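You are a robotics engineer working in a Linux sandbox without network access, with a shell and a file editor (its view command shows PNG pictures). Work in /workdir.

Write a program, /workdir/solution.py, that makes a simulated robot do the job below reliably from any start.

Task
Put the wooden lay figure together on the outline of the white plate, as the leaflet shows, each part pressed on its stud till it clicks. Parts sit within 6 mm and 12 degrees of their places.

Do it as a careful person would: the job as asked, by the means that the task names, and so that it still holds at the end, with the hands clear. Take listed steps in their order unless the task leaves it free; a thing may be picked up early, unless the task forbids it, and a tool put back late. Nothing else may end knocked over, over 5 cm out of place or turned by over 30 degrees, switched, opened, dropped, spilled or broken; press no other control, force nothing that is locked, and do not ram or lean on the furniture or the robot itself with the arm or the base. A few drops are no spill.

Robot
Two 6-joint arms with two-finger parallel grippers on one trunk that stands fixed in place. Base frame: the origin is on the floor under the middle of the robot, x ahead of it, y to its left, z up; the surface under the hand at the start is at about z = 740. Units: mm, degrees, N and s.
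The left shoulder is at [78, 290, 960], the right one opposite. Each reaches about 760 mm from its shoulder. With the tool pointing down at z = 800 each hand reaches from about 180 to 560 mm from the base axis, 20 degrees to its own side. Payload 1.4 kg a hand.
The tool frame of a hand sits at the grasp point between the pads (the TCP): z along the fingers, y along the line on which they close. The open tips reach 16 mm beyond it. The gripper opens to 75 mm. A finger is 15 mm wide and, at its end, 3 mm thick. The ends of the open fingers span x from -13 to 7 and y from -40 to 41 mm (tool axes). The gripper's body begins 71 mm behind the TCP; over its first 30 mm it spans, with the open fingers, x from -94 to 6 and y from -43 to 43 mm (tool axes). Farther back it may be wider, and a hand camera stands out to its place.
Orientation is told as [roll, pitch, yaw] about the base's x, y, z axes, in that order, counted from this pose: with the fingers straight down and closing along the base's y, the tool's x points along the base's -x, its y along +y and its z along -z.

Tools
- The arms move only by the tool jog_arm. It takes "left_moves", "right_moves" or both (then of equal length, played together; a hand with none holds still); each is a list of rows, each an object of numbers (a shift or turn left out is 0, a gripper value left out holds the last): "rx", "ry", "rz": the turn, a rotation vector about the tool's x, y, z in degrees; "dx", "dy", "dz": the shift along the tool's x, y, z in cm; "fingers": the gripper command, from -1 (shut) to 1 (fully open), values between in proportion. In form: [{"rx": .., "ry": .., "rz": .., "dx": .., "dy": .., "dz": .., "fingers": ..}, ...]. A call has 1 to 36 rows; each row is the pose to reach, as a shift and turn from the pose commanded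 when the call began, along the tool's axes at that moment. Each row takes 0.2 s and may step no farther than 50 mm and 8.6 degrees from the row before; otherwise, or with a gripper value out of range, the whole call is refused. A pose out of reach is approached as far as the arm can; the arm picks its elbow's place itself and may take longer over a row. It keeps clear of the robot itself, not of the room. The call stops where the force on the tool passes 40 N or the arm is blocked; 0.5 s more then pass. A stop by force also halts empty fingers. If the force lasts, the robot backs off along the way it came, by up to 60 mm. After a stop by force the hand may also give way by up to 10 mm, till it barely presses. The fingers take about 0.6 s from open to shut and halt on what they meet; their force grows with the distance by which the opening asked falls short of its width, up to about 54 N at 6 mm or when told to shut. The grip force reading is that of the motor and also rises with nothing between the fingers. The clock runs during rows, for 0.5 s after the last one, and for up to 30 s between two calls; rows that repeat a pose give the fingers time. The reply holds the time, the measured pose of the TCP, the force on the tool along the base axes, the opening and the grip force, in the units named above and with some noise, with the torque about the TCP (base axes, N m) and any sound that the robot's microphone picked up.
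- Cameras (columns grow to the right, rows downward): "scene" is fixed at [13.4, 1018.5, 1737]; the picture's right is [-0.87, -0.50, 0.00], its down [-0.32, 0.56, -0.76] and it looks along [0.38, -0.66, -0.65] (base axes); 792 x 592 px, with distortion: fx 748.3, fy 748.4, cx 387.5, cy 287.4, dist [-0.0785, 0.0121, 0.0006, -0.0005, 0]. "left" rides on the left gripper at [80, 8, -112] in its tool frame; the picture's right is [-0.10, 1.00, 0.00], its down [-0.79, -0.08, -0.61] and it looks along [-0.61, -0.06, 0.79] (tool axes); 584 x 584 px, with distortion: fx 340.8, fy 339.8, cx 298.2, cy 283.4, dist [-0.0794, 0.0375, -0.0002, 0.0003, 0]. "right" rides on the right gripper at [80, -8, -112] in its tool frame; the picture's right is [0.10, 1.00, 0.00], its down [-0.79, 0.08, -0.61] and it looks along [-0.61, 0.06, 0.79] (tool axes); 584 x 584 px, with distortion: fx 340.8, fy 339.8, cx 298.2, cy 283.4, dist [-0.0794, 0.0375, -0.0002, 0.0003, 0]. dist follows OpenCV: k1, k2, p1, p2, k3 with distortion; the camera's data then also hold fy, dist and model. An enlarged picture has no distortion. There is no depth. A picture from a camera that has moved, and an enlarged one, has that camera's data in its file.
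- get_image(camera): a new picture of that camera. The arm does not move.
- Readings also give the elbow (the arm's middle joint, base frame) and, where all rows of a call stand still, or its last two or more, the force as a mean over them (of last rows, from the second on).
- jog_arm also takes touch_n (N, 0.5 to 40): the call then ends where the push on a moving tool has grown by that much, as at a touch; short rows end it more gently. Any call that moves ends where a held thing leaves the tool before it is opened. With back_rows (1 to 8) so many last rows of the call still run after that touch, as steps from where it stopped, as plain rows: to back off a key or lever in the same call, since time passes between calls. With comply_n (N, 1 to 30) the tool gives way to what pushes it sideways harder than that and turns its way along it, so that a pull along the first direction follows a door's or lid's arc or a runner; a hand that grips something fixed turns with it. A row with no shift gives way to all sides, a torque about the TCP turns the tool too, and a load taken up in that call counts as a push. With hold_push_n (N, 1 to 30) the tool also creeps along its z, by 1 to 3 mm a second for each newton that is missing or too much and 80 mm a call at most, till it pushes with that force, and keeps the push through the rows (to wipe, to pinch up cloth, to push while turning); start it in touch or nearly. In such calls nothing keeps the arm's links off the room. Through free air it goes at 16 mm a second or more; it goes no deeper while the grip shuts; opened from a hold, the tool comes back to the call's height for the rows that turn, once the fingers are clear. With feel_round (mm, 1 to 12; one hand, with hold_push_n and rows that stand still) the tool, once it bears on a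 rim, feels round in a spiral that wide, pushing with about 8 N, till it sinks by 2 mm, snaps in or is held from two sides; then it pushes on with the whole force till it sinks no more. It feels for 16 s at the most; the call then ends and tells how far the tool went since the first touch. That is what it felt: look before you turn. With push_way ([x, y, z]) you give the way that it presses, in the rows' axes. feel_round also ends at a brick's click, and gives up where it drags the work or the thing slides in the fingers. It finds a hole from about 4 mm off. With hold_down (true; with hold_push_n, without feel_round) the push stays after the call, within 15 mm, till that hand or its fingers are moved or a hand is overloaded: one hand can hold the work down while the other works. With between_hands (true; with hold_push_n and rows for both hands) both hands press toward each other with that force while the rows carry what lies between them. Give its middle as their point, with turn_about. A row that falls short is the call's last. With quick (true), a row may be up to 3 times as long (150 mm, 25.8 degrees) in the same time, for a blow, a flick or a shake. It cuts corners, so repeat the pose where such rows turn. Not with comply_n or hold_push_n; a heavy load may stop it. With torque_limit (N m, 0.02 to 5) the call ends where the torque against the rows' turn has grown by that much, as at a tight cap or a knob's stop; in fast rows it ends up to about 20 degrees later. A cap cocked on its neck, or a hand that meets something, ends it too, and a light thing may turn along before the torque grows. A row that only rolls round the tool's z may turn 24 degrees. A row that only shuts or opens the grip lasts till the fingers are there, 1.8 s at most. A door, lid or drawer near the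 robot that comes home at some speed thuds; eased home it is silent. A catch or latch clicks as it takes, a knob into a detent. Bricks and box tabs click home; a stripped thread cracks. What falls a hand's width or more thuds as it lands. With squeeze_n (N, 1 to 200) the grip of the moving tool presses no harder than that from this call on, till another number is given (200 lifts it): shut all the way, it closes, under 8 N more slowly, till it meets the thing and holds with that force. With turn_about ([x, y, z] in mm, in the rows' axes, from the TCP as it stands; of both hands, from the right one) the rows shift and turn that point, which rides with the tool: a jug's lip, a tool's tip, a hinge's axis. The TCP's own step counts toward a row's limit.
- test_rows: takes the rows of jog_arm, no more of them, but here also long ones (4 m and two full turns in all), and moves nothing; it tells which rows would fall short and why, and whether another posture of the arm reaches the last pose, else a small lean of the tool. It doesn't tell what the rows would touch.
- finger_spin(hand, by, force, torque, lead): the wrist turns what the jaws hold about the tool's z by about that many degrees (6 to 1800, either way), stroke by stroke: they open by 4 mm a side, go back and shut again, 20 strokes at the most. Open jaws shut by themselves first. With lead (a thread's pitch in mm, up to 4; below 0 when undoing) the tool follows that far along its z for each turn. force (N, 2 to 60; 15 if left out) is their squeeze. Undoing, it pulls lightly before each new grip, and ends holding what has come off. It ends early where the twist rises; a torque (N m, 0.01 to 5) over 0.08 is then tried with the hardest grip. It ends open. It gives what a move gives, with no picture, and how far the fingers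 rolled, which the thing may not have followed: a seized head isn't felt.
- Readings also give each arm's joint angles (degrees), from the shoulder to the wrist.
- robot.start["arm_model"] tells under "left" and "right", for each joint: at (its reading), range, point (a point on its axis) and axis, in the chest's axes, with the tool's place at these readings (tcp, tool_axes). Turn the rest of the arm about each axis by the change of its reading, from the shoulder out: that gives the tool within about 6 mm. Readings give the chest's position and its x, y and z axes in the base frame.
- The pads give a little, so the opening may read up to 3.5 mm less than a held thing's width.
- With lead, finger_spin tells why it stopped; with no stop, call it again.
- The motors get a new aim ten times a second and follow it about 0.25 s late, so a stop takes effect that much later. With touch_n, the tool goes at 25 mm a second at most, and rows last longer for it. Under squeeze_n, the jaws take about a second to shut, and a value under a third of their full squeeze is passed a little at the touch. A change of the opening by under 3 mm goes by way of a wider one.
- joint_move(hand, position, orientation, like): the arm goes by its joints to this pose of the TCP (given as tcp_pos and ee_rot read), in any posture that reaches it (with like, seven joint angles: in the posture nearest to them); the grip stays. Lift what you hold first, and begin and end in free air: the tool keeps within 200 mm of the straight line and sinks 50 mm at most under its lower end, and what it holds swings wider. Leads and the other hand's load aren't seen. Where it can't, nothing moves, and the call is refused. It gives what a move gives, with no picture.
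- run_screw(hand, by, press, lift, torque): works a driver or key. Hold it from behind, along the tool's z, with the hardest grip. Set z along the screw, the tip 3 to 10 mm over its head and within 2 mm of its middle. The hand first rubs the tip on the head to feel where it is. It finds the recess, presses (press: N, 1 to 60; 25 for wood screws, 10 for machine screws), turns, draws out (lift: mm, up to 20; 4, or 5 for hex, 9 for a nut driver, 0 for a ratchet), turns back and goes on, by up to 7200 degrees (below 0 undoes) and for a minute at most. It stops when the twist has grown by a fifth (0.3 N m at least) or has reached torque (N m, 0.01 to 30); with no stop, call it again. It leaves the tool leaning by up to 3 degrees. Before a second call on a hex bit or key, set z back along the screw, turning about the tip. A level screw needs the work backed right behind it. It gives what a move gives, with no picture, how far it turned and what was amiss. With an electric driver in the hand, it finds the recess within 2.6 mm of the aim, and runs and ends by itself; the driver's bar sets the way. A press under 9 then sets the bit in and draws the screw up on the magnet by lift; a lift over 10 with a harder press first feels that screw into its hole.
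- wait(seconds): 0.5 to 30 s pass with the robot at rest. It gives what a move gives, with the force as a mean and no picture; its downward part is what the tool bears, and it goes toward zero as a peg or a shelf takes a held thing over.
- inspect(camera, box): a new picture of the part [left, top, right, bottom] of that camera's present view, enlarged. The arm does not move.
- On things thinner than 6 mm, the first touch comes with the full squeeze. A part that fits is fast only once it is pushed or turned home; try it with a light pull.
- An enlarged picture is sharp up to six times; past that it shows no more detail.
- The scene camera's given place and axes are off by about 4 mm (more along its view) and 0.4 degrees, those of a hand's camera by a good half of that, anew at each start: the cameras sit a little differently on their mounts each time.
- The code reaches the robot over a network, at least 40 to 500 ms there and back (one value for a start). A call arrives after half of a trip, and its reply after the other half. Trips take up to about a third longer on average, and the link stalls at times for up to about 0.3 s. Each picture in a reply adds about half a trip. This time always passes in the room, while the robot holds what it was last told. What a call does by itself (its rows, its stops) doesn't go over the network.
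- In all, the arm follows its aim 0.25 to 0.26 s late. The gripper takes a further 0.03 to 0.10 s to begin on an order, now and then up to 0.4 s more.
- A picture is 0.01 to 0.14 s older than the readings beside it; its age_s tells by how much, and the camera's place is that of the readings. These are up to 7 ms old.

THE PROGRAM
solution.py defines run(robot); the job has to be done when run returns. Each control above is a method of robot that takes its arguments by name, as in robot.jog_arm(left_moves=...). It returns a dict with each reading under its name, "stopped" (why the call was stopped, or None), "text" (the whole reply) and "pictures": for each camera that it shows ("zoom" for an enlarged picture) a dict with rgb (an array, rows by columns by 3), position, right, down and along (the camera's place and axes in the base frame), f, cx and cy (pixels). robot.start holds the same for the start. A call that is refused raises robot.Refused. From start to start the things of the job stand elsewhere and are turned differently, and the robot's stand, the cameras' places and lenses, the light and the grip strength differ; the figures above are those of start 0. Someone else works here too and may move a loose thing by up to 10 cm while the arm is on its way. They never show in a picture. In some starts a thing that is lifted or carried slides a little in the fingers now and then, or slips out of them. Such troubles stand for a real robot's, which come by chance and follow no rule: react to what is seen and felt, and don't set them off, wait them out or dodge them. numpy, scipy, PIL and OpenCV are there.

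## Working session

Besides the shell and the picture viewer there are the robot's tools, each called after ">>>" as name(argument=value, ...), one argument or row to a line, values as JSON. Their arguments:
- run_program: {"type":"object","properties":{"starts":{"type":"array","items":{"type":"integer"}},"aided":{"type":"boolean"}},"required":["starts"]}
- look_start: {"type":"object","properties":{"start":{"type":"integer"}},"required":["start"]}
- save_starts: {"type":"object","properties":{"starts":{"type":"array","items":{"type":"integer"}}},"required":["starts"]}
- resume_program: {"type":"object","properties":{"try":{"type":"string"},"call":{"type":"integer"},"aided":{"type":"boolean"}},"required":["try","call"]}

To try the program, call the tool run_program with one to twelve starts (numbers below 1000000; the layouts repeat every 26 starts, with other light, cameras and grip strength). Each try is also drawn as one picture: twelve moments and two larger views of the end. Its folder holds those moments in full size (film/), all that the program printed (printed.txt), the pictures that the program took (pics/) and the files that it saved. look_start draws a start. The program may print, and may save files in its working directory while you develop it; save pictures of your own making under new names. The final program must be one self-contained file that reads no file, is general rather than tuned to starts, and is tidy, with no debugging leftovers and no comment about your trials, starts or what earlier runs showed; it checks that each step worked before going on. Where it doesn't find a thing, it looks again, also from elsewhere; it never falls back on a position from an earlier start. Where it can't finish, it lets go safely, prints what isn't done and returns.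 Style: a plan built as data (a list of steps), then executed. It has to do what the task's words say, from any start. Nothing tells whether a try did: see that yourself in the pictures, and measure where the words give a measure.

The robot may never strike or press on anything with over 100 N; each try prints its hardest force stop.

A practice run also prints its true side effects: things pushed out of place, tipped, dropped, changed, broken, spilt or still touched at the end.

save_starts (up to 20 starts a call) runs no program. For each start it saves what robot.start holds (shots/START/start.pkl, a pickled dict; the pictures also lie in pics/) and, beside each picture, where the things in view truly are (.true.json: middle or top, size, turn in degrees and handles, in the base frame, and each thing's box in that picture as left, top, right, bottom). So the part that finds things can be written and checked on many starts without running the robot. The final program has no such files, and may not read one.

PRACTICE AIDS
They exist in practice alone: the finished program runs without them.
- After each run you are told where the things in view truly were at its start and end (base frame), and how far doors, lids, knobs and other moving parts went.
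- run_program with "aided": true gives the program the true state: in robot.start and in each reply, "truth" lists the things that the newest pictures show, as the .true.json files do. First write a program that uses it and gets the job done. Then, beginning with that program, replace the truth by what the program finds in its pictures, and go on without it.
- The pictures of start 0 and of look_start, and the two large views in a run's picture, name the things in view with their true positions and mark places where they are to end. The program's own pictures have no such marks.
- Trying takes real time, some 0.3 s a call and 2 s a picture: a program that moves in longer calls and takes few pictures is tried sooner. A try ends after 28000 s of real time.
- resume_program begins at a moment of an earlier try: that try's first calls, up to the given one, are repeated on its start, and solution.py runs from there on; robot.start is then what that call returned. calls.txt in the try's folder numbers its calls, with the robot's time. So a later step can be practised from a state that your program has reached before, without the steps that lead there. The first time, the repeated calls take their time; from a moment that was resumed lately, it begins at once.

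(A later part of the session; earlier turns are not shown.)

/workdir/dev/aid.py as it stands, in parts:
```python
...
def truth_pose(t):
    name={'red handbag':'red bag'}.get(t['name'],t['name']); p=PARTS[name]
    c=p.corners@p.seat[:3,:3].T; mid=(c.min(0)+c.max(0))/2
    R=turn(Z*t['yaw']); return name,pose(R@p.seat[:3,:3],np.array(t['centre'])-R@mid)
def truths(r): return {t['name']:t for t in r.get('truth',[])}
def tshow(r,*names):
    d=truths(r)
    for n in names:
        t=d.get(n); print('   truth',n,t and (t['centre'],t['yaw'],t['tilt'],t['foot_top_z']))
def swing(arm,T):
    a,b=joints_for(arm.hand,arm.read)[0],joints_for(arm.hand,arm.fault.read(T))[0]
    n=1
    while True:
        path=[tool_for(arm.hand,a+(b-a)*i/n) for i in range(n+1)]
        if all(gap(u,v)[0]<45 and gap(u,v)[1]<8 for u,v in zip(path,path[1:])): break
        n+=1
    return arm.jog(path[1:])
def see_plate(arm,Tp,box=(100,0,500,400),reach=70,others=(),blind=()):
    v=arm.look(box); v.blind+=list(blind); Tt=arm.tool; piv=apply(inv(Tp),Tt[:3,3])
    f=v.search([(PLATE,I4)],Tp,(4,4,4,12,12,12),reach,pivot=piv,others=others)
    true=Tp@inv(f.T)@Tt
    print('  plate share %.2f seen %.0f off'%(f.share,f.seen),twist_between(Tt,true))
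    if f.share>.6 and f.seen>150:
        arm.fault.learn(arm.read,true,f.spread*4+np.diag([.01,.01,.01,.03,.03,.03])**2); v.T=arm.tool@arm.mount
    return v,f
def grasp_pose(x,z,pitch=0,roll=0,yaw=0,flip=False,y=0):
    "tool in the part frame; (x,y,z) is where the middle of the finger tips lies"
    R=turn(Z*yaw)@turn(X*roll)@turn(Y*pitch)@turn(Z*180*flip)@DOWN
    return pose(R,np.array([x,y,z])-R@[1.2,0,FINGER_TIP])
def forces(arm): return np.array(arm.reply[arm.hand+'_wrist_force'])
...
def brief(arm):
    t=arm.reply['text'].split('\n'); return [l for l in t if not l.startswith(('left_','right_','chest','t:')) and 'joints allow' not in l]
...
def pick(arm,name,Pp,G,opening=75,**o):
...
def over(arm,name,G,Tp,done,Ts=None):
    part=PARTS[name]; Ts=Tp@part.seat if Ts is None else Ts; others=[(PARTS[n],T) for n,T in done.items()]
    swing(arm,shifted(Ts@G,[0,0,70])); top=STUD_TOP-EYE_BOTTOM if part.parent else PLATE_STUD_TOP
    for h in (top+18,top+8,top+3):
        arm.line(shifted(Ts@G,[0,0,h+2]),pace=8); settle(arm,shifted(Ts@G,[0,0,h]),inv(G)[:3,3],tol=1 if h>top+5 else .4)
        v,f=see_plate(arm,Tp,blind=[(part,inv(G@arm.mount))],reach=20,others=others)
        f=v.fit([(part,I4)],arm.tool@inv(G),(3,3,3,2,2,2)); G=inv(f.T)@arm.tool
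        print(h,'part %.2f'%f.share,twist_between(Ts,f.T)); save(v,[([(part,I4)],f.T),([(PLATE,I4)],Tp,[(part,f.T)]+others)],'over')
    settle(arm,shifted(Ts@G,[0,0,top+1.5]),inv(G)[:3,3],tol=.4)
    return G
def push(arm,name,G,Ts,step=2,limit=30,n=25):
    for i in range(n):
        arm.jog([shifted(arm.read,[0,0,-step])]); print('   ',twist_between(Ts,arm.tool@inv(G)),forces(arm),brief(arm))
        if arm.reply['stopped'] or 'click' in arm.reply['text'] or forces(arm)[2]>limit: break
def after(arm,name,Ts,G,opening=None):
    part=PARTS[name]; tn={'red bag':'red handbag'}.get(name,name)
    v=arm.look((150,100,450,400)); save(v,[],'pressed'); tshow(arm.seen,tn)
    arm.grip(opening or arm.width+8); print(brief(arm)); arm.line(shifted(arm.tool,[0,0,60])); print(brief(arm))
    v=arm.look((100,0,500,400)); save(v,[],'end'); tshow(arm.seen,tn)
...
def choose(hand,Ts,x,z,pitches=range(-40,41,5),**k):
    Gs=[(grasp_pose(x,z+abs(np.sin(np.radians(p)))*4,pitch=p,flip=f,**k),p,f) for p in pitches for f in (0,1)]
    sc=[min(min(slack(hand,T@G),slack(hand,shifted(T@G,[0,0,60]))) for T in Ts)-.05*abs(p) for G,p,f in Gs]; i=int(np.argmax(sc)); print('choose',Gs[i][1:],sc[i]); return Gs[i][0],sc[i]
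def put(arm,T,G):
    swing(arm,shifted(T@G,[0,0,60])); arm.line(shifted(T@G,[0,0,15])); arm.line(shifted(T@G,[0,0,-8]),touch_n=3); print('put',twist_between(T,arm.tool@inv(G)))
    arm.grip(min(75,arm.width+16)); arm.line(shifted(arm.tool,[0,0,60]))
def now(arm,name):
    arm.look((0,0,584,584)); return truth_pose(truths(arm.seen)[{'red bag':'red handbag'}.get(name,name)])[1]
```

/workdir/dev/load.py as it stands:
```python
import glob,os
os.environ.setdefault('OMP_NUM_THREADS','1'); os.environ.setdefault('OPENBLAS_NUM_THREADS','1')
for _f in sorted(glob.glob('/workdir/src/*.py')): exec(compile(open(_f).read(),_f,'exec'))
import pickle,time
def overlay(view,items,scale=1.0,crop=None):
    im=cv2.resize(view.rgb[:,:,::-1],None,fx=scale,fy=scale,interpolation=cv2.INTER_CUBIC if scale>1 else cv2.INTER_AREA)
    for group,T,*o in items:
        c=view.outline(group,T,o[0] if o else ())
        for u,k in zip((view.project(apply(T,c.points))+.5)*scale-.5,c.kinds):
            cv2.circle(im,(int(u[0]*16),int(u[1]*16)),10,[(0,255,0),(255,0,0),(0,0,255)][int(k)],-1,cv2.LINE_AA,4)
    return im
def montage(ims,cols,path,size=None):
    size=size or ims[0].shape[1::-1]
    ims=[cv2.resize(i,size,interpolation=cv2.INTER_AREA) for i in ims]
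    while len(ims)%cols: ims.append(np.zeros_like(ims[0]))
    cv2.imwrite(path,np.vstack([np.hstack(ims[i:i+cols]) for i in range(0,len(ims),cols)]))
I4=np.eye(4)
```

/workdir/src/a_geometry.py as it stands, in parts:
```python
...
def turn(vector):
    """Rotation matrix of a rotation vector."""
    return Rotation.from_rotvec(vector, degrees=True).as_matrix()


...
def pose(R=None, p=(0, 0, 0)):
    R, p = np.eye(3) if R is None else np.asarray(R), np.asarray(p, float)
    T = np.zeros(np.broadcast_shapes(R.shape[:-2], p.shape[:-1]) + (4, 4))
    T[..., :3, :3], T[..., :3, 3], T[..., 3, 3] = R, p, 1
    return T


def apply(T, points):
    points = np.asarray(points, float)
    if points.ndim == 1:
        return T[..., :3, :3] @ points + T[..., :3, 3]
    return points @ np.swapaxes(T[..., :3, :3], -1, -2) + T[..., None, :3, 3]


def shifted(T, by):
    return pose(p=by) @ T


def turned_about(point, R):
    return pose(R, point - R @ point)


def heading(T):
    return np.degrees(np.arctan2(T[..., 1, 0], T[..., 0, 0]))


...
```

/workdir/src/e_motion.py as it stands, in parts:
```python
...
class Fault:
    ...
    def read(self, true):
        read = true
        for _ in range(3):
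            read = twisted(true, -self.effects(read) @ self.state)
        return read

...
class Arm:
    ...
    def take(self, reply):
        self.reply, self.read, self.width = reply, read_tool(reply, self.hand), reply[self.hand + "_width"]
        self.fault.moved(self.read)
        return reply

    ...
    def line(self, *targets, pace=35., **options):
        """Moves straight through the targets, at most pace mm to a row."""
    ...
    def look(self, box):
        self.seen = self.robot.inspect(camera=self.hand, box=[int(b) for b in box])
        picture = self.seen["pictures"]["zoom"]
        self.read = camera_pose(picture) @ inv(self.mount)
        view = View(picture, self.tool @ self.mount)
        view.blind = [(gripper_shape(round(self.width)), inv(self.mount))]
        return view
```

>>> run_program(
  starts=[8],
  aided=true,
)

```text
start 8: the program ran to its end; ended at 118 s after 90 calls; force stops 0; side effects: none; picture: runs/011_start8/film.png
truly, at the start (base frame, mm): wooden pelvis middle [517.0, -426.0, 759.0], turned 16.0 degrees; wooden waist middle [433.0, -337.0, 758.0], turned -16.0 degrees; wooden chest middle [562.0, 310.0, 760.0], turned -179.0 degrees; wooden neck middle [496.0, 441.0, 757.0], turned 67.0 degrees; wooden head middle [345.0, 313.0, 760.0], turned 34.0 degrees; pale thigh middle [419.0, 421.0, 759.0], turned 141.0 degrees; pale shin middle [352.0, 86.0, 758.0], turned -177.0 degrees; pale foot middle [297.0, 398.0, 757.0], turned -169.0 degrees; pale upper arm middle [577.0, 412.0, 758.0], turned -159.0 degrees; pale forearm middle [345.0, 25.0, 757.0], turned 38.0 degrees; pale hand middle [352.0, 145.0, 757.0], turned -180.0 degrees; dark thigh middle [365.0, -220.0, 759.0], turned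 74.0 degrees; dark shin middle [263.0, -341.0, 749.0], turned -87.0 degrees; dark foot middle [360.0, -45.0, 757.0], turned 164.0 degrees; dark upper arm middle [352.0, -105.0, 758.0], turned 141.0 degrees; dark forearm middle [628.0, -323.0, 757.0], turned 82.0 degrees
truly, at the end (base frame, mm): wooden pelvis middle [534.0, 9.0, 768.0], turned -90.0 degrees; wooden waist middle [433.0, -337.0, 758.0], turned -16.0 degrees; wooden chest middle [562.0, 310.0, 760.0], turned -179.0 degrees; wooden neck middle [496.0, 441.0, 757.0], turned 67.0 degrees; wooden head middle [345.0, 314.0, 760.0], turned 34.0 degrees; pale thigh middle [419.0, 422.0, 759.0], turned 141.0 degrees; pale shin middle [352.0, 86.0, 758.0], turned -177.0 degrees; pale foot middle [297.0, 399.0, 757.0], turned -169.0 degrees; pale upper arm middle [577.0, 412.0, 758.0], turned -159.0 degrees; pale forearm middle [345.0, 25.0, 757.0], turned 38.0 degrees; pale hand middle [352.0, 145.0, 757.0], turned -180.0 degrees; dark thigh middle [365.0, -220.0, 759.0], turned 74.0 degrees; dark shin middle [263.0, -341.0, 749.0], turned -87.0 degrees; dark foot middle [360.0, -45.0, 757.0], turned 164.0 degrees; dark upper arm middle [352.0, -105.0, 758.0], turned 141.0 degrees; dark forearm middle [628.0, -322.0, 757.0], turned 82.0 degrees
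[-0.1 -0.3 -0.1  0.4 -0.5  2.5] [-0.2 -0.1  1.1]
width 53.0 49.5 [2.3 0.5 2.7] []
   truth wooden pelvis ([440.0, -123.0, 812.0], -42.0, 0, [802.0, 822.0])
held 0.75 480 in part frame [ 0.2 -0.3 -1.9 -0.4 -3.3 -2.5] [0.22, 0.18, 0.05, 0.02, 0.02, 0.11]
   settle [[0.0, 0.1, -3.7], [0.3, 0.1, -0.1]]
  plate share 0.96 seen 1455 off [ 0.   0.9 -0.  -2.7 -6.7 -1.1]
35.0 part 0.00 [ 0.2  1.  -0.5 -3.1 -6.9 33.7]
   settle [[2.4, -2.5, -2.8], [-1.4, -1.6, -0.8], [0.9, -0.5, 1.8], [-0.4, 0.0, -0.1]]
  plate share 0.93 seen 1394 off [-0.   0.2  0.2 -1.8  1.1 -0.4]
25.0 part 0.00 [ 0.4  0.4 -0.1 -1.2  0.7 24. ]
   settle [[0.3, -0.4, -3.5], [0.3, 1.1, 0.0], [-0.4, -0.5, -0.9], [-0.5, -0.3, -0.5], [-0.5, -0.2, -0.3]]
  plate share 0.95 seen 1311 off [-0.   0.1 -0.1 -0.4 -1.4 -0.6]
20.0 part 0.00 [ 0.1  0.   0.2 -0.9 -1.6 17.7]
   settle [[0.9, 1.6, 0.8], [-1.3, -0.7, -2.6], [-0.2, 0.9, 0.5], [0.6, 0.5, 0.8], [-1.0, -0.5, -0.8]]
    [ 0.1 -0.3  0.3 -1.2 -0.3 15.8] [1.7 0.2 0.3] []
    [ 0.1 -0.3  0.3 -1.2 -0.4 14.4] [1.  0.2 0.3] []
    [ 0.4 -0.2  0.3 -1.4  0.2 14.1] [-0.7 -0.4 -0.2] []
    [ 0.5 -0.5  0.3  0.1  0.6 11.9] [ 1.5 -0.4 -0.3] []
    [ 0.5 -0.5  0.3  0.2  0.8  9.7] [-0.5  0.2  0.5] []
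    [ 0.5 -0.4  0.3  0.1  1.3  7.8] [-1.4 -1.4  0.9] []
    [ 0.4 -0.4  0.3  0.   1.7  5.9] [-1.3 -0.1  0.4] []
    [ 0.4 -0.5  0.4  0.1  2.1  3.4] [-0.8  0.6 -0.4] []
    [ 0.4 -0.6  0.4 -0.2  2.2  1.2] [1.9 0.1 1.1] []
    [ 0.4 -0.5  0.4  0.1  2.2  0.1] [-0.9 -1.   1.3] ['heard: snap']
    [ 0.4 -0.4  0.3 -0.1  2.6 -0.3] [-1.  -1.8  2.7] []
    [ 0.9 -0.3  0.4 -0.3  2.9 -0.7] [ 1.3 -2.1  6.8] []
    [ 1.  -0.2  0.4 -0.3  2.9 -1.4] [ 0.4 -2.6  8.7] []
    [ 1.2 -0.1  0.4 -0.4  3.  -1.6] [ 0.5 -3.1 10.8] []
    [ 1.3 -0.1  0.4 -0.7  3.3 -1.7] [-0.7 -4.9 10.9] []
    [ 1.4 -0.1  0.4 -0.9  3.2 -2.7] [-2.1 -5.4 14. ] []
    [ 1.7  0.   0.4 -0.7  3.3 -3.1] [-6.6 -7.3 14.5] []
    [ 2.1  0.   0.5 -0.6  3.6 -3.2] [-3.  -6.5 15.5] []
    [ 2.2  0.1  0.5 -0.7  3.7 -3.6] [-3.9 -7.5 15.9] []
    [ 2.5  0.2  0.5 -0.5  3.9 -4. ] [-3.2 -8.4 17.9] []
    [ 3.1  0.5  0.7 -0.7  4.6 -4.7] [ -5.9 -10.3  20.4] []
    [ 3.2  0.5  0.8 -0.9  4.9 -5. ] [ -5.  -11.   22.1] []
    [ 3.4  0.5  0.8 -1.   5.2 -5.2] [ -4.8 -11.6  23.5] []
    [ 3.9  0.6  0.9 -1.2  5.7 -5.4] [ -4.  -12.6  24.1] []
    [ 4.3  0.8  1.1 -1.3  6.1 -5.8] [ -4.9 -12.9  26.3] []
   truth wooden pelvis ([528.0, 3.0, 768.0], -90.0, 0, [758.0, 778.0])
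[]
[]
   truth wooden pelvis ([534.0, 9.0, 768.0], -90.0, 0, [758.0, 778.0])
```

```bash
cd /workdir/runs/011_start8; head -42 printed.txt | cut -c1-200; ls *.png
```

```text
  plate share 0.99 seen 2181 off [-0.6  0.8 -2.  -0.5 -7.2 -4. ]
  plate share 0.98 seen 2565 off [-0.1  0.9 -0.  -2.1 -0.9 -0.7]
choose (-10, 0) 24.5
part 0.87 508 [ -1.   -0.3  -0.2  -7.  -11.7  -1.4] [0.2, 0.19, 0.06, 0.07, 0.03, 0.15]
part 0.78 483 [ 0.4 -1.1 -0.3  0.6 -4.  -0.4] [0.2, 0.18, 0.07, 0.09, 0.04, 0.15]
   settle [[0.1, 0.6, -2.1], [-0.2, -0.0, -0.1]]
at [ 0.  -0.  -0.1  1.2 -1.9  0.6] [-2.8  0.3 -0.4]
width 52.9 49.8 [ 2.6 -0.1  2. ] []
   truth wooden pelvis ([516.0, -430.0, 804.0], 14.0, 0, [794.0, 815.0])
held 0.67 419 in part frame [ 0.6 -0.4 -1.5 -1.6 -3.2 -2.3] [0.15, 0.13, 0.05, 0.07, 0.04, 0.11]
put [ 0.1 -0.2 -0.2 -1.2  0.5  6.8]
choose (20, 0) 4.5223751857493255
part 0.79 535 [ 0.  -0.9  0.1 -6.  -3.2 -0.8] [0.31, 0.31, 0.07, 0.04, 0.03, 0.21]
part 0.78 550 [ 0.  -1.  -0.1  2.1 -2.4  0. ] [0.26, 0.26, 0.06, 0.04, 0.03, 0.17]
   settle [[-1.3, 0.3, -4.4], [-1.4, 0.3, -1.0], [-0.1, 0.6, 1.0]]
at [-0.1 -0.3 -0.1  0.4 -0.5  2.5] [-0.2 -0.1  1.1]
width 53.0 49.5 [2.3 0.5 2.7] []
   truth wooden pelvis ([440.0, -123.0, 812.0], -42.0, 0, [802.0, 822.0])
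held 0.75 480 in part frame [ 0.2 -0.3 -1.9 -0.4 -3.3 -2.5] [0.22, 0.18, 0.05, 0.02, 0.02, 0.11]
   settle [[0.0, 0.1, -3.7], [0.3, 0.1, -0.1]]
  plate share 0.96 seen 1455 off [ 0.   0.9 -0.  -2.7 -6.7 -1.1]
35.0 part 0.00 [ 0.2  1.  -0.5 -3.1 -6.9 33.7]
   settle [[2.4, -2.5, -2.8], [-1.4, -1.6, -0.8], [0.9, -0.5, 1.8], [-0.4, 0.0, -0.1]]
  plate share 0.93 seen 1394 off [-0.   0.2  0.2 -1.8  1.1 -0.4]
25.0 part 0.00 [ 0.4  0.4 -0.1 -1.2  0.7 24. ]
   settle [[0.3, -0.4, -3.5], [0.3, 1.1, 0.0], [-0.4, -0.5, -0.9], [-0.5, -0.3, -0.5], [-0.5, -0.2, -0.3]]
  plate share 0.95 seen 1311 off [-0.   0.1 -0.1 -0.4 -1.4 -0.6]
20.0 part 0.00 [ 0.1  0.   0.2 -0.9 -1.6 17.7]
   settle [[0.9, 1.6, 0.8], [-1.3, -0.7, -2.6], [-0.2, 0.9, 0.5], [0.6, 0.5, 0.8], [-1.0, -0.5, -0.8]]
    [ 0.1 -0.3  0.3 -1.2 -0.3 15.8] [1.7 0.2 0.3] []
    [ 0.1 -0.3  0.3 -1.2 -0.4 14.4] [1.  0.2 0.3] []
    [ 0.4 -0.2  0.3 -1.4  0.2 14.1] [-0.7 -0.4 -0.2] []
    [ 0.5 -0.5  0.3  0.1  0.6 11.9] [ 1.5 -0.4 -0.3] []
    [ 0.5 -0.5  0.3  0.2  0.8  9.7] [-0.5  0.2  0.5] []
    [ 0.5 -0.4  0.3  0.1  1.3  7.8] [-1.4 -1.4  0.9] []
    [ 0.4 -0.4  0.3  0.   1.7  5.9] [-1.3 -0.1  0.4] []
    [ 0.4 -0.5  0.4  0.1  2.1  3.4] [-0.8  0.6 -0.4] []
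    [ 0.4 -0.6  0.4 -0.2  2.2  1.2] [1.9 0.1 1.1] []
    [ 0.4 -0.5  0.4  0.1  2.2  0.1] [-0.9 -1.   1.3] ['heard: snap']
    [ 0.4 -0.4  0.3 -0.1  2.6 -0.3] [-1.  -1.8  2.7] []
    [ 0.9 -0.3  0.4 -0.3  2.9 -0.7] [ 1.3 -2.1  6.8] []
    [ 1.  -0.2  0.4 -0.3  2.9 -1.4] [ 0.4 -2.6  8.7] []
01_pick.png
02_pick.png
03_held.png
04_pick.png
05_pick.png
06_held.png
07_over.png
08_over.png
09_over.png
10_pressed.png
11_end.png
film.png
```

```bash
cd /workdir/runs/011_start8; python - <<'EOF'
import sys; sys.path.insert(0,'/workdir/dev')
from load import *
montage([cv2.imread(f) for f in ('05_pick.png','06_held.png','09_over.png','10_pressed.png','11_end.png')]+[cv2.imread(sorted(glob.glob('film/*'))[-1])],3,'/workdir/tmp/p0.png',(560,560))
EOF
ls film pics | head -40
```

```text
film:
00_0s.png
01_14s.png
02_20s.png
03_33s.png
04_46s.png
05_59s.png
06_64s.png
07_76s.png
08_88s.png
09_100s.png
10_106s.png
11_118s.png

pics:
000_left.json
000_left.png
000_right.json
000_right.png
000_scene.json
000_scene.png
003_zoom.json
003_zoom.png
006_zoom.json
006_zoom.png
011_zoom.json
011_zoom.png
013_zoom.json
013_zoom.png
015_zoom.json
015_zoom.png
023_zoom.json
023_zoom.png
030_zoom.json
030_zoom.png
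035_zoom.json
035_zoom.png
037_zoom.json
037_zoom.png
040_zoom.json
```

View /workdir/tmp/p0.png

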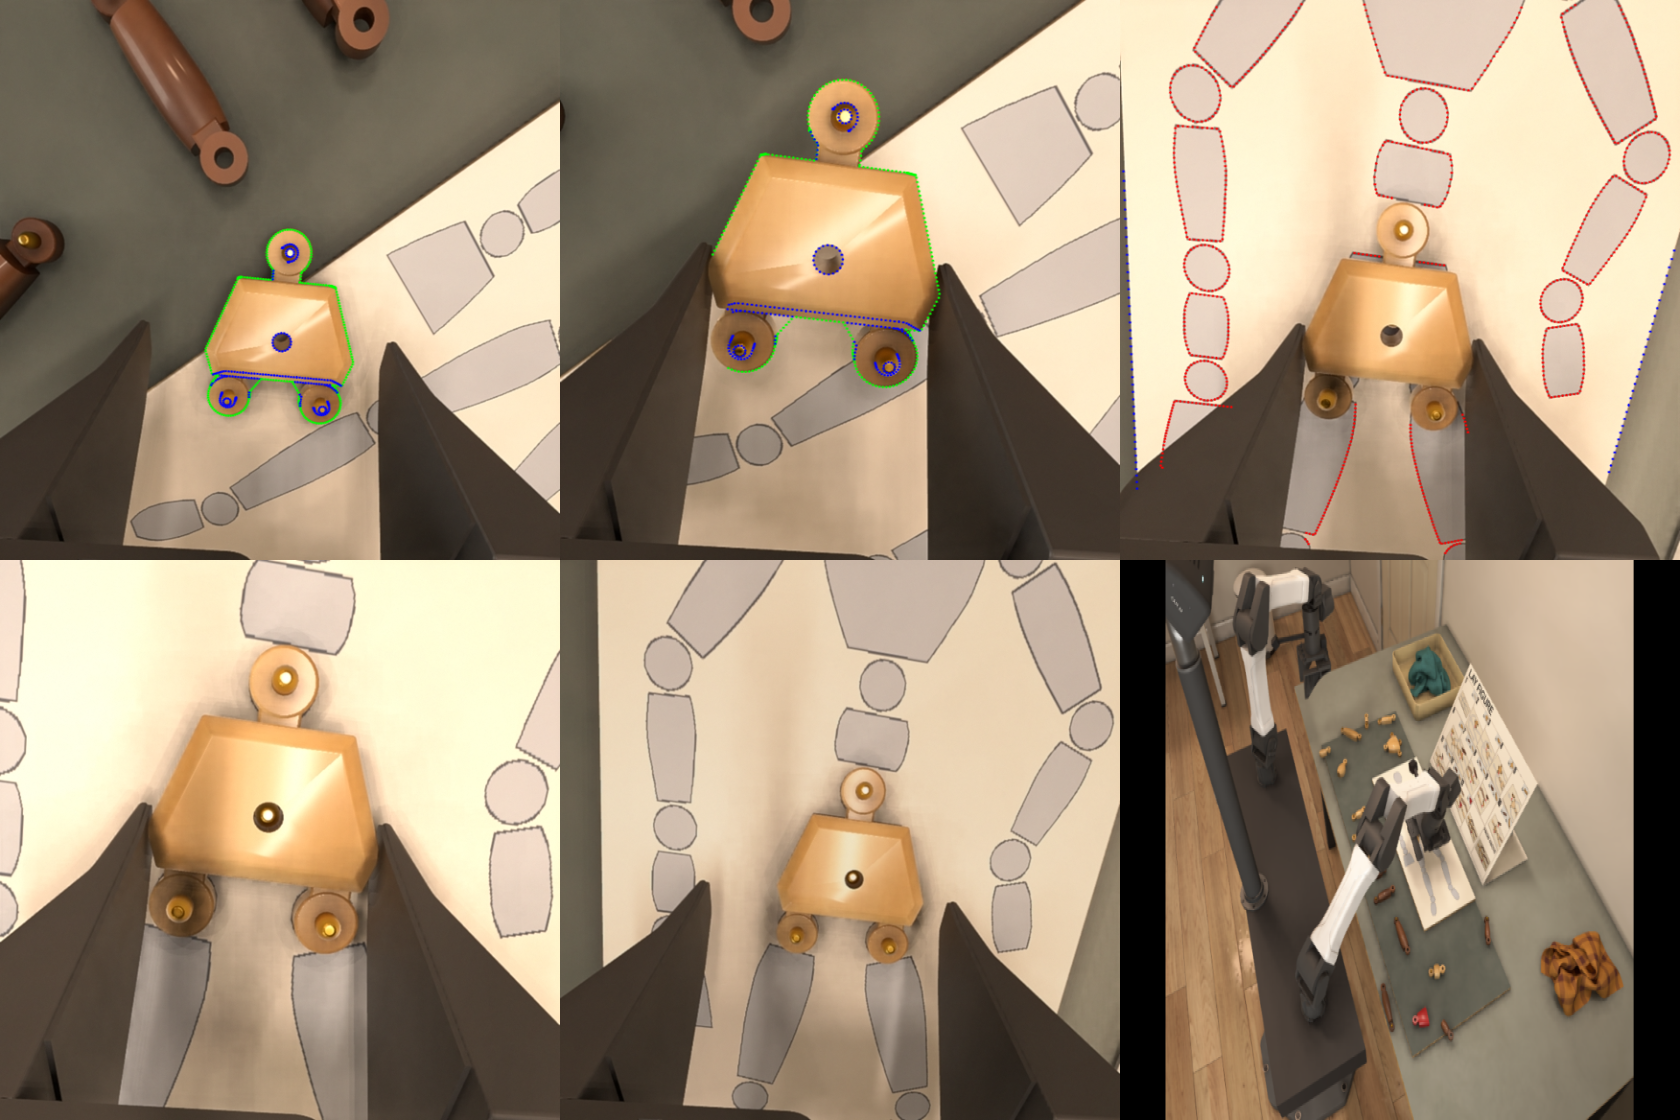

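```bash
cd /workdir/runs/011_start8; python - <<'EOF'
import cv2,numpy as np
a=cv2.imread('film/01_14s.png'); b=cv2.imread('film/11_118s.png'); print(a.shape)
h,w=a.shape[:2]; s=(slice(int(h*.2),int(h*.95)),slice(int(w*.25),int(w*.85)))
d=np.dstack([cv2.cvtColor(a,6),cv2.cvtColor(a,6),cv2.cvtColor(b,6)])
cv2.imwrite('/workdir/tmp/p0.png',cv2.resize(d[s],None,fx=2,fy=2,interpolation=cv2.INTER_CUBIC))
EOF
```

```text
(400, 640, 3)
```

View /workdir/tmp/p0.png

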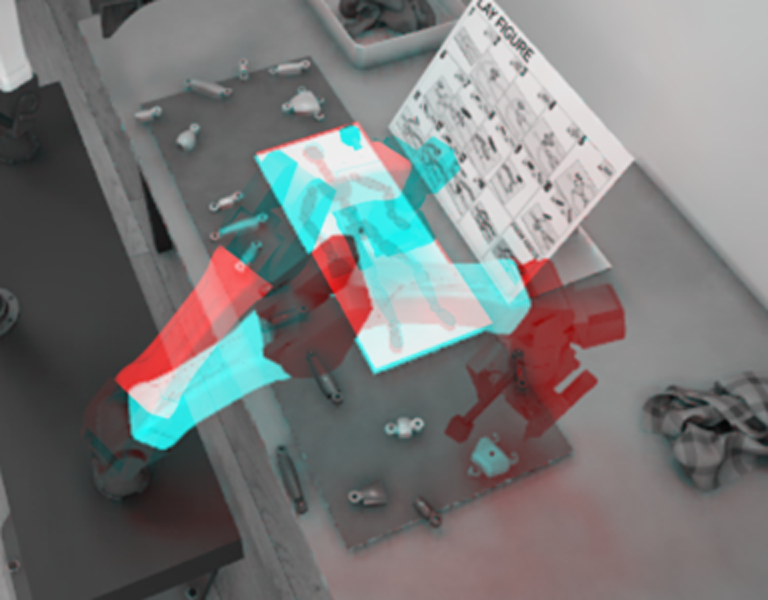

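View /workdir/runs/011_start8/film.png

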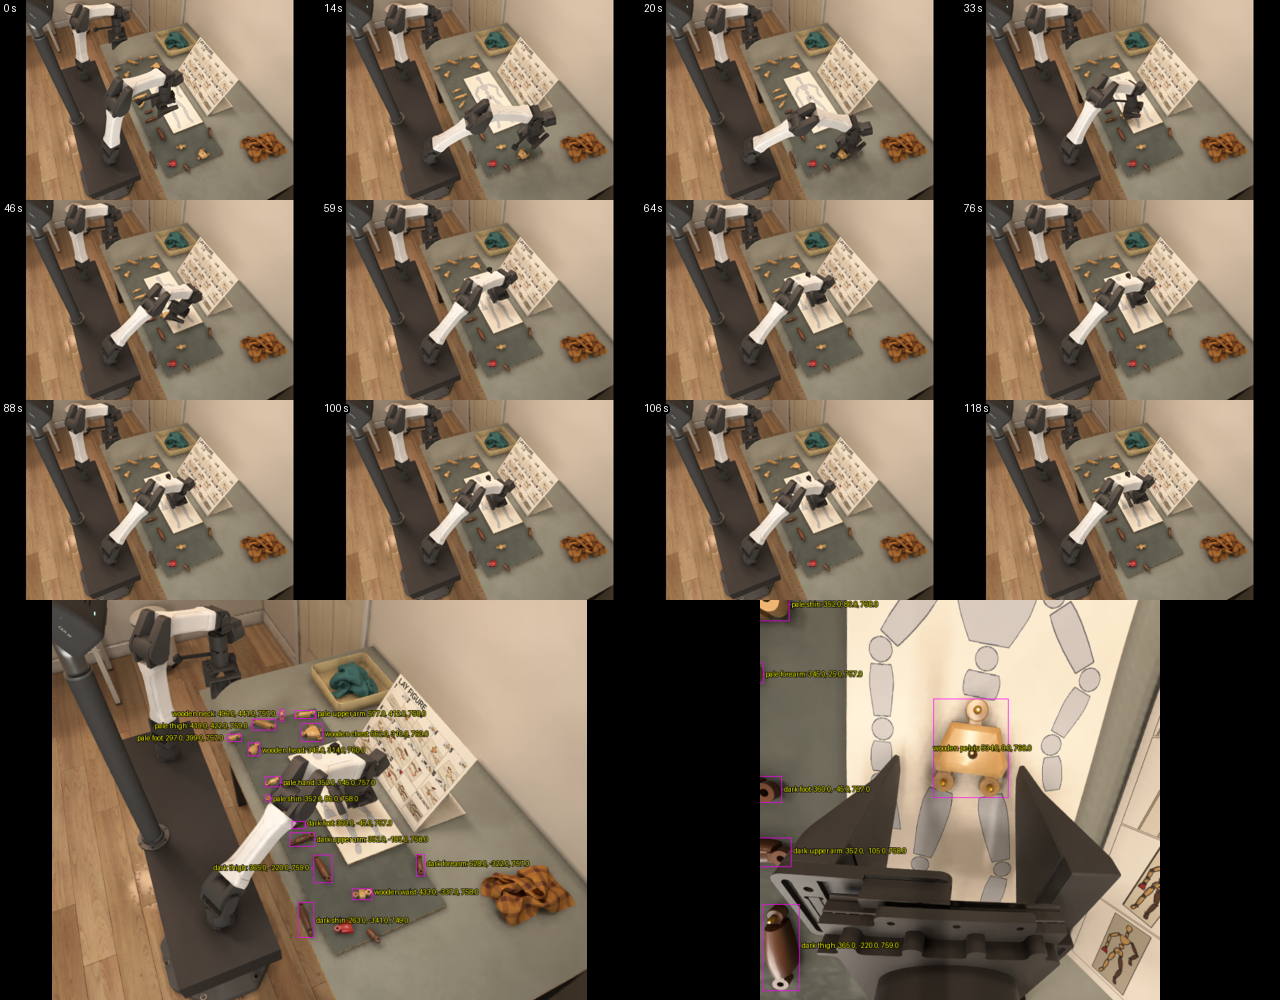

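```bash
cd /workdir; tail -4 runs/011_start8/calls.txt | cut -c1-150; python - <<'EOF'
s=open('dev/aid.py').read()
s=s.replace("v.blind+=list(blind); Tt","own=v.blind; v.blind=own+list(blind); Tt").replace("    true=Tp@inv(f.T)@Tt\n","    true=Tp@inv(f.T)@Tt; v.blind=own\n")
s=s.replace("if arm.reply['stopped'] or 'click' in arm.reply['text']","if arm.reply['stopped'] or 'snap' in arm.reply['text']")
s=s.replace("    if f.share>.6 and f.seen>150:\n","    if f.share>.6 and f.seen>150 and moved:\n        Tp[:]=pose(turn(Z*heading(f.T)),[*(f.T[:2,3]+(piv@(f.T[:3,:3]-turn(Z*heading(f.T))).T)[:2]),Tp[2,3]]); true=Tp@inv(f.T)@Tt; print('  plate now',Tp[:3,3],heading(Tp))\n    if f.share>.6 and f.seen>150:\n").replace("others=(),blind=()):","others=(),blind=(),moved=False):")
s=s.replace("    swing(arm,shifted(Ts@G,[0,0,70])); top","    swing(arm,shifted(Ts@G,[0,0,70])); rel=inv(Tp)@Ts; see_plate(arm,Tp,blind=[(part,inv(G@arm.mount))],others=others,moved=True); Ts=Tp@rel\n    top")
s=s.replace("others=[(PARTS[n],T) for n,T in done.items()]","others=[(PARTS[n],Tp@PARTS[n].seat) for n in done]")
s+='''
def resumed(robot,path):
    fl,fr,ml,mr=pickle.load(open(path,'rb')); out=[]
    for h,f,m in (('left',fl,ml),('right',fr,mr)):
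        a=Arm.__new__(Arm); a.robot,a.hand,a.fault,a.mount=robot,h,f,m; a.take(robot.start); out.append(a)
    return out
def scene_truth(robot): return truths(robot.inspect(camera='scene',box=[0,0,792,592]))
'''
open('dev/aid.py','w').write(s)
EOF
cat > solution.py <<'EOF'
import sys; sys.path.insert(0,'/workdir/dev')
from aid import *
def run(robot):
    L,R=resumed(robot,'/workdir/runs/011_start8/faults.pkl')
    Tp=pose(turn(-90*Z),[534,7,758]); done=['wooden pelvis']
    see_plate(R,Tp,moved=True); print(list(truths(R.seen)))
    R.line(shifted(R.tool,[-30,0,40]))
    name='wooden waist'; Pp=pose(turn(Z*(-16+heading(PARTS[name].seat))),[0,0,749]); Pp=shifted(Pp,[433,-337,749]-apply(Pp,[18,0,0]))
    Ts=Tp@PARTS[name].seat@pose(turn(Z*20))
    G,_=choose('right',[Pp,Ts],18,3)
    G=pick(R,name,Pp,G,45)
    G=over(R,name,G,Tp,done,Ts); Ts=Tp@PARTS[name].seat@pose(turn(Z*20))
    push(R,name,G,Ts,step=1,limit=10)
    R.look((0,0,584,584)); tshow(R.seen,name,'wooden pelvis')
    for a in (-5,-5,-5,-5):
        R.line(turned_about(Ts[:3,3],turn(Z*a))@R.tool); R.look((0,0,584,584)); print(forces(R),R.reply['right_wrist_torque'],brief(R)); tshow(R.seen,name,'wooden pelvis')
    after(R,name,Ts,G)
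    # rolled grasps
    R.line(shifted(R.tool,[-30,0,40]))
    name='dark thigh'; Pp=truth_pose(scene_truth(robot)[name])[1]
    mid=pose(turn(Z*-90),[520,-290,749]); G,_=choose('right',[Pp,mid],40,3)
    G=pick(R,name,Pp,G,45); put(R,mid,G); Pp=now(R,name)
    for roll,pitch in ((20,0),(30,0),(40,0),(35,25),(50,0)):
        print('==== roll',roll,pitch)
        zc=2.2+4*abs(np.sin(np.radians(pitch)))+3*np.sin(np.radians(roll))+11.8*np.tan(np.radians(roll))
        sign=np.sign((Pp@grasp_pose(0,0,roll=roll))[0,2])
        G,_=choose('right',[Pp],32,zc,pitches=[pitch],roll=sign*roll)
        try:
            part=PARTS[name]; G0=G; w=2*11.8/np.cos(np.radians(roll))
            G=pick(R,name,Pp,shifted(G,[0,0,0]),w+5,squeeze_n=15); put(R,Pp,G); Pp=now(R,name)
        except Exception as e: print(repr(e))
    pickle.dump((L.fault,R.fault,L.mount,R.mount),open('faults.pkl','wb'))
EOF
python -c "import solution"
```

```text
87 113.5 s inspect
88 115.3 s jog_arm
89 116.9 s jog_arm
90 117.5 s inspect
```

>>> resume_program(
  try="011_start8",
  call=89,
  aided=true,
)

```text
start 8: the program ran to its end; ended at 378 s after 197 calls; force stops 1, the hardest at 40 N; side effects: none; picture: runs/012_start8/film.png
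truly, at the start (base frame, mm): wooden pelvis middle [517.0, -426.0, 759.0], turned 16.0 degrees; wooden waist middle [433.0, -337.0, 758.0], turned -16.0 degrees; wooden chest middle [562.0, 310.0, 760.0], turned -179.0 degrees; wooden neck middle [496.0, 441.0, 757.0], turned 67.0 degrees; wooden head middle [345.0, 313.0, 760.0], turned 34.0 degrees; pale thigh middle [419.0, 421.0, 759.0], turned 141.0 degrees; pale shin middle [352.0, 86.0, 758.0], turned -177.0 degrees; pale foot middle [297.0, 398.0, 757.0], turned -169.0 degrees; pale upper arm middle [577.0, 412.0, 758.0], turned -159.0 degrees; pale forearm middle [345.0, 25.0, 757.0], turned 38.0 degrees; pale hand middle [352.0, 145.0, 757.0], turned -180.0 degrees; dark thigh middle [365.0, -220.0, 759.0], turned 74.0 degrees; dark shin middle [263.0, -341.0, 749.0], turned -87.0 degrees; dark foot middle [360.0, -45.0, 757.0], turned 164.0 degrees; dark upper arm middle [352.0, -105.0, 758.0], turned 141.0 degrees; dark forearm middle [628.0, -323.0, 757.0], turned 82.0 degrees
truly, at the end (base frame, mm): wooden pelvis middle [532.0, 7.0, 768.0], turned -89.0 degrees; wooden waist middle [532.0, 52.0, 768.0], turned -89.0 degrees; wooden chest middle [562.0, 310.0, 760.0], turned -179.0 degrees; wooden neck middle [496.0, 441.0, 757.0], turned 67.0 degrees; wooden head middle [345.0, 314.0, 760.0], turned 34.0 degrees; pale thigh middle [419.0, 422.0, 759.0], turned 141.0 degrees; pale shin middle [352.0, 86.0, 758.0], turned -177.0 degrees; pale foot middle [297.0, 399.0, 757.0], turned -169.0 degrees; pale upper arm middle [577.0, 412.0, 758.0], turned -159.0 degrees; pale forearm middle [345.0, 25.0, 757.0], turned 38.0 degrees; pale hand middle [352.0, 145.0, 757.0], turned -180.0 degrees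; dark thigh middle [553.0, -330.0, 759.0], turned -118.0 degrees; dark shin middle [263.0, -341.0, 749.0], turned -87.0 degrees; dark upper arm middle [352.0, -105.0, 758.0], turned 141.0 degrees; dark forearm middle [628.0, -322.0, 757.0], turned 82.0 degrees; dark hand middle [406.0, -459.0, 757.0], turned 88.0 degrees
769.0])
held 0.76 295 in part frame [  0.2   1.    0.1  -2.2  -1.9 -26.1] [0.28, 0.44, 0.13, 0.12, 0.12, 0.32]
put [ 0.1 -0.1 -0.  -0.4  0.  -6.4]
==== roll 30 0
choose (0, 0) 25.0
part 0.84 282 [ 1.   0.9  0.1 -0.9 -1.4 -3.2] [0.4, 0.69, 0.21, 0.21, 0.17, 0.46]
part 0.82 317 [ 0.5 -0.1 -0.  -1.1  1.3 -1.6] [0.25, 0.52, 0.14, 0.18, 0.17, 0.32]
   settle [[1.0, -1.6, -1.9], [1.0, -0.2, 1.1], [-0.1, 1.6, 0.3], [0.1, 0.4, 0.9]]
at [-0.1 -0.1 -0.2 -0.6  0.1 -0.1] [-0.1 -0.4 -0.4]
width 20.6 11.3 [-0.8 -0.5  4.8] ['stops so far: 1, the hardest at 40 N']
   truth dark thigh ([520.0, -330.0, 759.0], -110.0, 0, [749.0, 769.0])
held 0.74 268 in part frame [ -0.1   0.7  -0.7  -0.1   0.3 -23. ] [0.23, 0.49, 0.16, 0.17, 0.14, 0.32]
put [-0.3  0.2  0.   0.  -0.4 -7.5]
==== roll 40 0
choose (0, 0) 25.0
part 0.78 299 [ 0.6  0.4 -0.1 -1.5 -0.6 -3.7] [0.31, 0.68, 0.2, 0.23, 0.18, 0.4]
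part 0.78 302 [ 0.8 -0.6  0.  -1.   0.6 -1.1] [0.25, 0.57, 0.2, 0.2, 0.17, 0.28]
   settle [[0.8, -0.5, -1.0]]
at [-0.  -0.3  0.  -1.6 -0.2 -1.4] [-3.   0.2  4.7]
width 0.0 38.9 [-1.1  0.3  0.9] ['stops so far: 1, the hardest at 40 N']
   truth dark thigh ([532.0, -330.0, 759.0], -108.0, 0, [749.0, 769.0])
held 0.19 261 in part frame [ -6.7   0.6   4.8  -8.8 -12.7  -4.8] [0.51, 1.16, 0.38, 0.38, 0.27, 0.61]
put [-0.2 -0.6 -0.1  0.3  0.6 -5.4]
==== roll 35 25
choose (25, 0) 23.75
part 0.86 236 [ 1.6 -0.6 -0.3  0.6 -0.1  0.3] [0.57, 0.84, 0.35, 0.35, 0.07, 0.63]
part 0.81 282 [ 1.  -1.1 -0.5  0.4 -1.   2.5] [0.39, 0.62, 0.25, 0.18, 0.05, 0.26]
   settle [[0.5, -1.0, -1.8], [0.7, -0.3, -0.4]]
at [-0.2  0.   0.2  2.  -0.3  0.3] [-1.9  0.9  0.1]
width 0.2 0.1 [0.5 0.5 2.2] ['stops so far: 1, the hardest at 40 N']
   truth dark thigh ([543.0, -330.0, 759.0], -113.0, 0, [749.0, 769.0])
held 0.25 236 in part frame [-4.6  1.9 -3.8  0.6 -8.3 -7.9] [0.86, 1.1, 0.44, 0.5, 0.09, 0.94]
put [ 0.2 -0.4  0.3  1.   0.4 -0.6]
==== roll 50 0
choose (0, 0) 25.0
part 0.78 317 [ 0.8  0.2  0.2 -3.  -2.  -3.9] [0.28, 0.67, 0.23, 0.23, 0.19, 0.35]
part 0.79 284 [ 1.1 -0.3  0.9 -1.8  0.4 -1.6] [0.29, 0.62, 0.31, 0.22, 0.17, 0.25]
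   settle [[1.0, -1.8, -0.1], [-1.7, 0.3, -0.5], [-0.1, -0.2, 0.8]]
at [-0.3  0.  -0.  -0.5 -0.9 -1. ] [-1.2  0.6  1.1]
width 0.0 3.6 [-0.2  0.1  0. ] ['stops so far: 1, the hardest at 40 N']
   truth dark thigh ([548.0, -329.0, 759.0], -118.0, 0, [749.0, 769.0])
held 0.19 258 in part frame [ 0.1  3.3 -1.6 -9.8 -2.2  3.9] [0.31, 0.59, 0.5, 0.45, 0.29, 0.36]
put [-0.2 -0.5 -0.1  2.8 -0.2  2.5]
```

```bash
cd /workdir/runs/012_start8; head -82 printed.txt | cut -c1-190 | grep -v settle; ls *.png | tr '\n' ' '
```

```text
  plate share 0.83 seen 2172 off [-0.1  0.1 -0.3  5.6  7.8  0.5]
  plate now [528.3  -0.8 758. ] -89.72202754723368
['wooden pelvis', 'wooden waist', 'wooden chest', 'wooden neck', 'wooden head', 'pale thigh', 'pale shin', 'pale foot', 'pale upper arm', 'pale forearm', 'pale hand', 'dark thigh', 'dark shi
choose (-25, 1) -14.757346220161992
part 0.80 256 [-1.6 -1.8  0.7  3.6 -2.5  0.3] [0.65, 0.57, 0.24, 0.06, 0.11, 0.63]
part 0.94 335 [-0.2 -1.4  0.3  4.5 -2.9  0.6] [0.51, 0.48, 0.17, 0.06, 0.03, 0.32]
at [-0.   0.1  0.3  1.2  0.3  2.7] [-0.5  0.   0.1]
width 24.8 49.7 [-1.5  0.7 -0.8] ['stops so far: 1, the hardest at 40 N']
   truth wooden waist ([435.0, -341.0, 792.0], -15.0, 3, [781.0, 802.0])
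held 0.85 288 in part frame [ 1.4  1.3  0.8 -4.7  3.4  0.4] [0.38, 0.32, 0.13, 0.04, 0.02, 0.19]
  plate share 0.95 seen 1809 off [-0.2  0.2  0.3 -5.3  0.6 -1.6]
  plate now [533.6  -1.5 758. ] -89.98998871819482
  plate share 0.93 seen 1552 off [ 0.   0.2 -0.2  0.5 -1.8 -1.2]
25.3 part 0.81 [ -1.4  -1.    2.3  -7.8 -17.9  28.3]
  plate share 0.94 seen 1461 off [ 0.   0.1 -0.1  0.1 -0.4 -0.8]
15.3 part 0.80 [-0.9 -0.5  1.3 -7.3 -7.8 17.9]
  plate share 0.94 seen 1420 off [ 0.1 -0.1 -0.   0.3  0.2  1.2]
10.3 part 0.82 [-0.1 -1.6  1.1 -4.  -3.5 17.8]
    [-0.1 -1.6  1.  -3.7 -1.6  9.1] [ 0.1 -0.3  0.3] ['stops so far: 1, the hardest at 40 N']
    [-0.1 -1.7  1.  -3.3 -1.6  8.3] [-0.3 -1.4  0.6] ['stops so far: 1, the hardest at 40 N']
    [-0.1 -1.7  1.  -3.3 -1.4  7.6] [0.9 0.  0.6] ['stops so far: 1, the hardest at 40 N']
    [-0.  -1.7  1.  -3.1 -1.4  6.5] [-0.9 -0.9  0.8] ['stops so far: 1, the hardest at 40 N']
    [ 0.1 -1.6  1.1 -3.3 -1.1  6.4] [-1.7 -0.5  1.8] ['stops so far: 1, the hardest at 40 N']
    [ 0.2 -1.7  1.  -3.1 -0.5  6.2] [-1.1 -1.6  3.3] ['stops so far: 1, the hardest at 40 N']
    [ 0.4 -1.6  1.  -2.9 -0.2  6.1] [-1.1 -1.3  4.3] ['stops so far: 1, the hardest at 40 N']
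    [ 0.6 -1.6  1.1 -3.1  0.4  6.1] [-0.3 -1.7  4.6] ['stops so far: 1, the hardest at 40 N']
    [ 0.9 -1.5  1.1 -2.9  0.5  5.9] [-0.8 -1.5  4.3] ['stops so far: 1, the hardest at 40 N']
    [ 0.9 -1.6  1.  -2.7  0.7  5.9] [-0.3 -0.9  3.8] ['stops so far: 1, the hardest at 40 N']
    [ 1.1 -1.8  1.1 -1.6  1.4  4.2] [ 0.9 -1.1  2.7] ['stops so far: 1, the hardest at 40 N']
    [ 1.1 -1.9  1.  -1.1  1.1  3.6] [-0.7 -1.5  4.7] ['stops so far: 1, the hardest at 40 N']
    [ 1.2 -1.9  1.  -1.1  1.3  3.5] [-1.  -2.4  6.2] ['stops so far: 1, the hardest at 40 N']
    [ 1.3 -1.8  1.  -1.2  1.4  3.2] [-1.5 -2.2  6.3] ['stops so far: 1, the hardest at 40 N']
    [ 2.  -1.4  0.9 -2.   2.3  2.8] [-0.9 -4.4  6.1] ['stops so far: 1, the hardest at 40 N']
    [ 1.8 -1.5  1.  -1.9  2.3  2.8] [ 1.7 -3.6 10.1] ['stops so far: 1, the hardest at 40 N']
   truth wooden waist ([525.0, 52.0, 773.0], -69.0, 3, [762.0, 784.0])
   truth wooden pelvis ([532.0, 7.0, 768.0], -89.0, 0, [758.0, 778.0])
[ 2.  -0.8  1.1] [-0.11, 0.12, 0.03] ['stops so far: 1, the hardest at 40 N']
   truth wooden waist ([528.0, 52.0, 772.0], -74.0, 2, [761.0, 782.0])
   truth wooden pelvis ([532.0, 7.0, 768.0], -89.0, 0, [758.0, 778.0])
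[ 1.  -4.3 10.4] [-0.37, 0.16, 0.08] ['stops so far: 1, the hardest at 40 N']
   truth wooden waist ([530.0, 52.0, 772.0], -79.0, 3, [761.0, 783.0])
   truth wooden pelvis ([532.0, 7.0, 768.0], -89.0, 0, [758.0, 778.0])
[ 1.5 -2.4  8.1] [-0.34, 0.15, 0.0] ['stops so far: 1, the hardest at 40 N']
   truth wooden waist ([531.0, 53.0, 771.0], -84.0, 3, [760.0, 782.0])
   truth wooden pelvis ([532.0, 7.0, 768.0], -89.0, 0, [758.0, 778.0])
[ 1.  -1.7  6.9] [-0.3, 0.15, 0.0] ['right hand out of reach, approached as far as the arm can: row 1 (row 1: joint 6 at its end (1 is at the shoulder); short by 2.0 mm and 3.0 degrees)', 's
   truth wooden waist ([532.0, 53.0, 770.0], -86.0, 3, [760.0, 781.0])
   truth wooden pelvis ([532.0, 7.0, 768.0], -89.0, 0, [758.0, 778.0])
   truth wooden waist ([532.0, 53.0, 770.0], -86.0, 3, [760.0, 781.0])
['stops so far: 1, the hardest at 40 N']
['stops so far: 1, the hardest at 40 N']
   truth wooden waist ([532.0, 52.0, 768.0], -89.0, 2, [758.0, 779.0])
choose (0, 0) 25.0
part 0.91 412 [ 0.7  0.7 -0.2 -0.6 -3.  -5.4] [0.27, 0.42, 0.06, 0.04, 0.12, 0.33]
part 0.87 406 [ 1.1  0.5 -0.1  0.5  0.7 -3.1] [0.23, 0.39, 0.06, 0.03, 0.12, 0.28]
at [-0.1  0.3  0.   1.2  0.6  2.1] [ 0.5 -0.8 -0.3]
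width 20.2 49.8 [-1.6 -0.4  1.1] ['stops so far: 1, the hardest at 40 N']
   truth dark thigh ([367.0, -219.0, 807.0], 77.0, 0, [797.0, 817.0])
held 0.75 344 in part frame [-0.7 -0.7  3.2  1.  -6.  -3.1] [0.16, 0.28, 0.04, 0.03, 0.08, 0.18]
put [ 0.3  0.  -0.2 -0.   0.4  0.6]
==== roll 20 0
choose (0, 0) 25.0
part 0.90 312 [ 0.2 -0.1 -0.1 -1.7 -1.1 -2.6] [0.33, 0.57, 0.15, 0.17, 0.19, 0.47]
part 0.86 330 [ 0.5 -0.4 -0.4 -0.  -2.5 -1.1] [0.24, 0.46, 0.11, 0.13, 0.16, 0.33]
at [-0.  -0.   0.   0.6 -1.8  1. ] [-0.7  0.5  1.1]
width 22.2 11.2 [-1.5  0.   1.6] ['stops so far: 1, the hardest at 40 N']
   truth dark thigh ([520.0, -330.0, 759.0], -109.0, 0, [749.0, 769.0])
held 0.76 295 in part frame [  0.2   1.    0.1  -2.2  -1.9 -26.1] [0.28, 0.44, 0.13, 0.12, 0.12, 0.32]
put [ 0.1 -0.1 -0.  -0.4  0.  -6.4]
==== roll 30 0
choose (0, 0) 25.0
part 0.84 282 [ 1.   0.9  0.1 -0.9 -1.4 -3.2] [0.4, 0.69, 0.21, 0.21, 0.17, 0.46]
part 0.82 317 [ 0.5 -0.1 -0.  -1.1  1.3 -1.6] [0.25, 0.52, 0.14, 0.18, 0.17, 0.32]
at [-0.1 -0.1 -0.2 -0.6  0.1 -0.1] [-0.1 -0.4 -0.4]
01_pick.png 02_pick.png 03_held.png 04_over.png 05_over.png 06_over.png 07_pressed.png 08_end.png 09_pick.png 10_pick.png 11_held.png 12_pick.png 13_pick.png 14_held.png 15_pick.png 16_pick.png 17_held.png 18_pick.png 19_pick.png 20_held.png 21_pick.png 22_pick.png 23_held.png 24_pick.png 25_pick.png 26_held.png film.png 
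```

```bash
cd /workdir/runs/012_start8; sed -n 88,100p calls.txt; python - <<'EOF'
import sys; sys.path.insert(0,'/workdir/dev')
from load import *
print(sorted(glob.glob('film/*')))
montage([cv2.imread(f) for f in ('01_pick.png','06_over.png','07_pressed.png','08_end.png','13_pick.png','14_held.png')],3,'/workdir/tmp/p0.png',(520,520))
EOF
```

```text
88 110.4 s jog_arm
89 111.9 s jog_arm
90 112.3 s inspect
91 114.1 s jog_arm
92 115.5 s jog_arm
93 118.3 s jog_arm
94 119.9 s jog_arm
95 120.4 s inspect
96 122.1 s jog_arm
97 122.6 s inspect
98 124.3 s jog_arm
99 124.8 s inspect
100 126.3 s jog_arm
['film/00_0s.png', 'film/01_25s.png', 'film/02_44s.png', 'film/03_67s.png', 'film/04_90s.png', 'film/05_114s.png', 'film/06_137s.png', 'film/07_172s.png', 'film/08_215s.png', 'film/09_271s.png', 'film/10_319s.png', 'film/11_378s.png']
```

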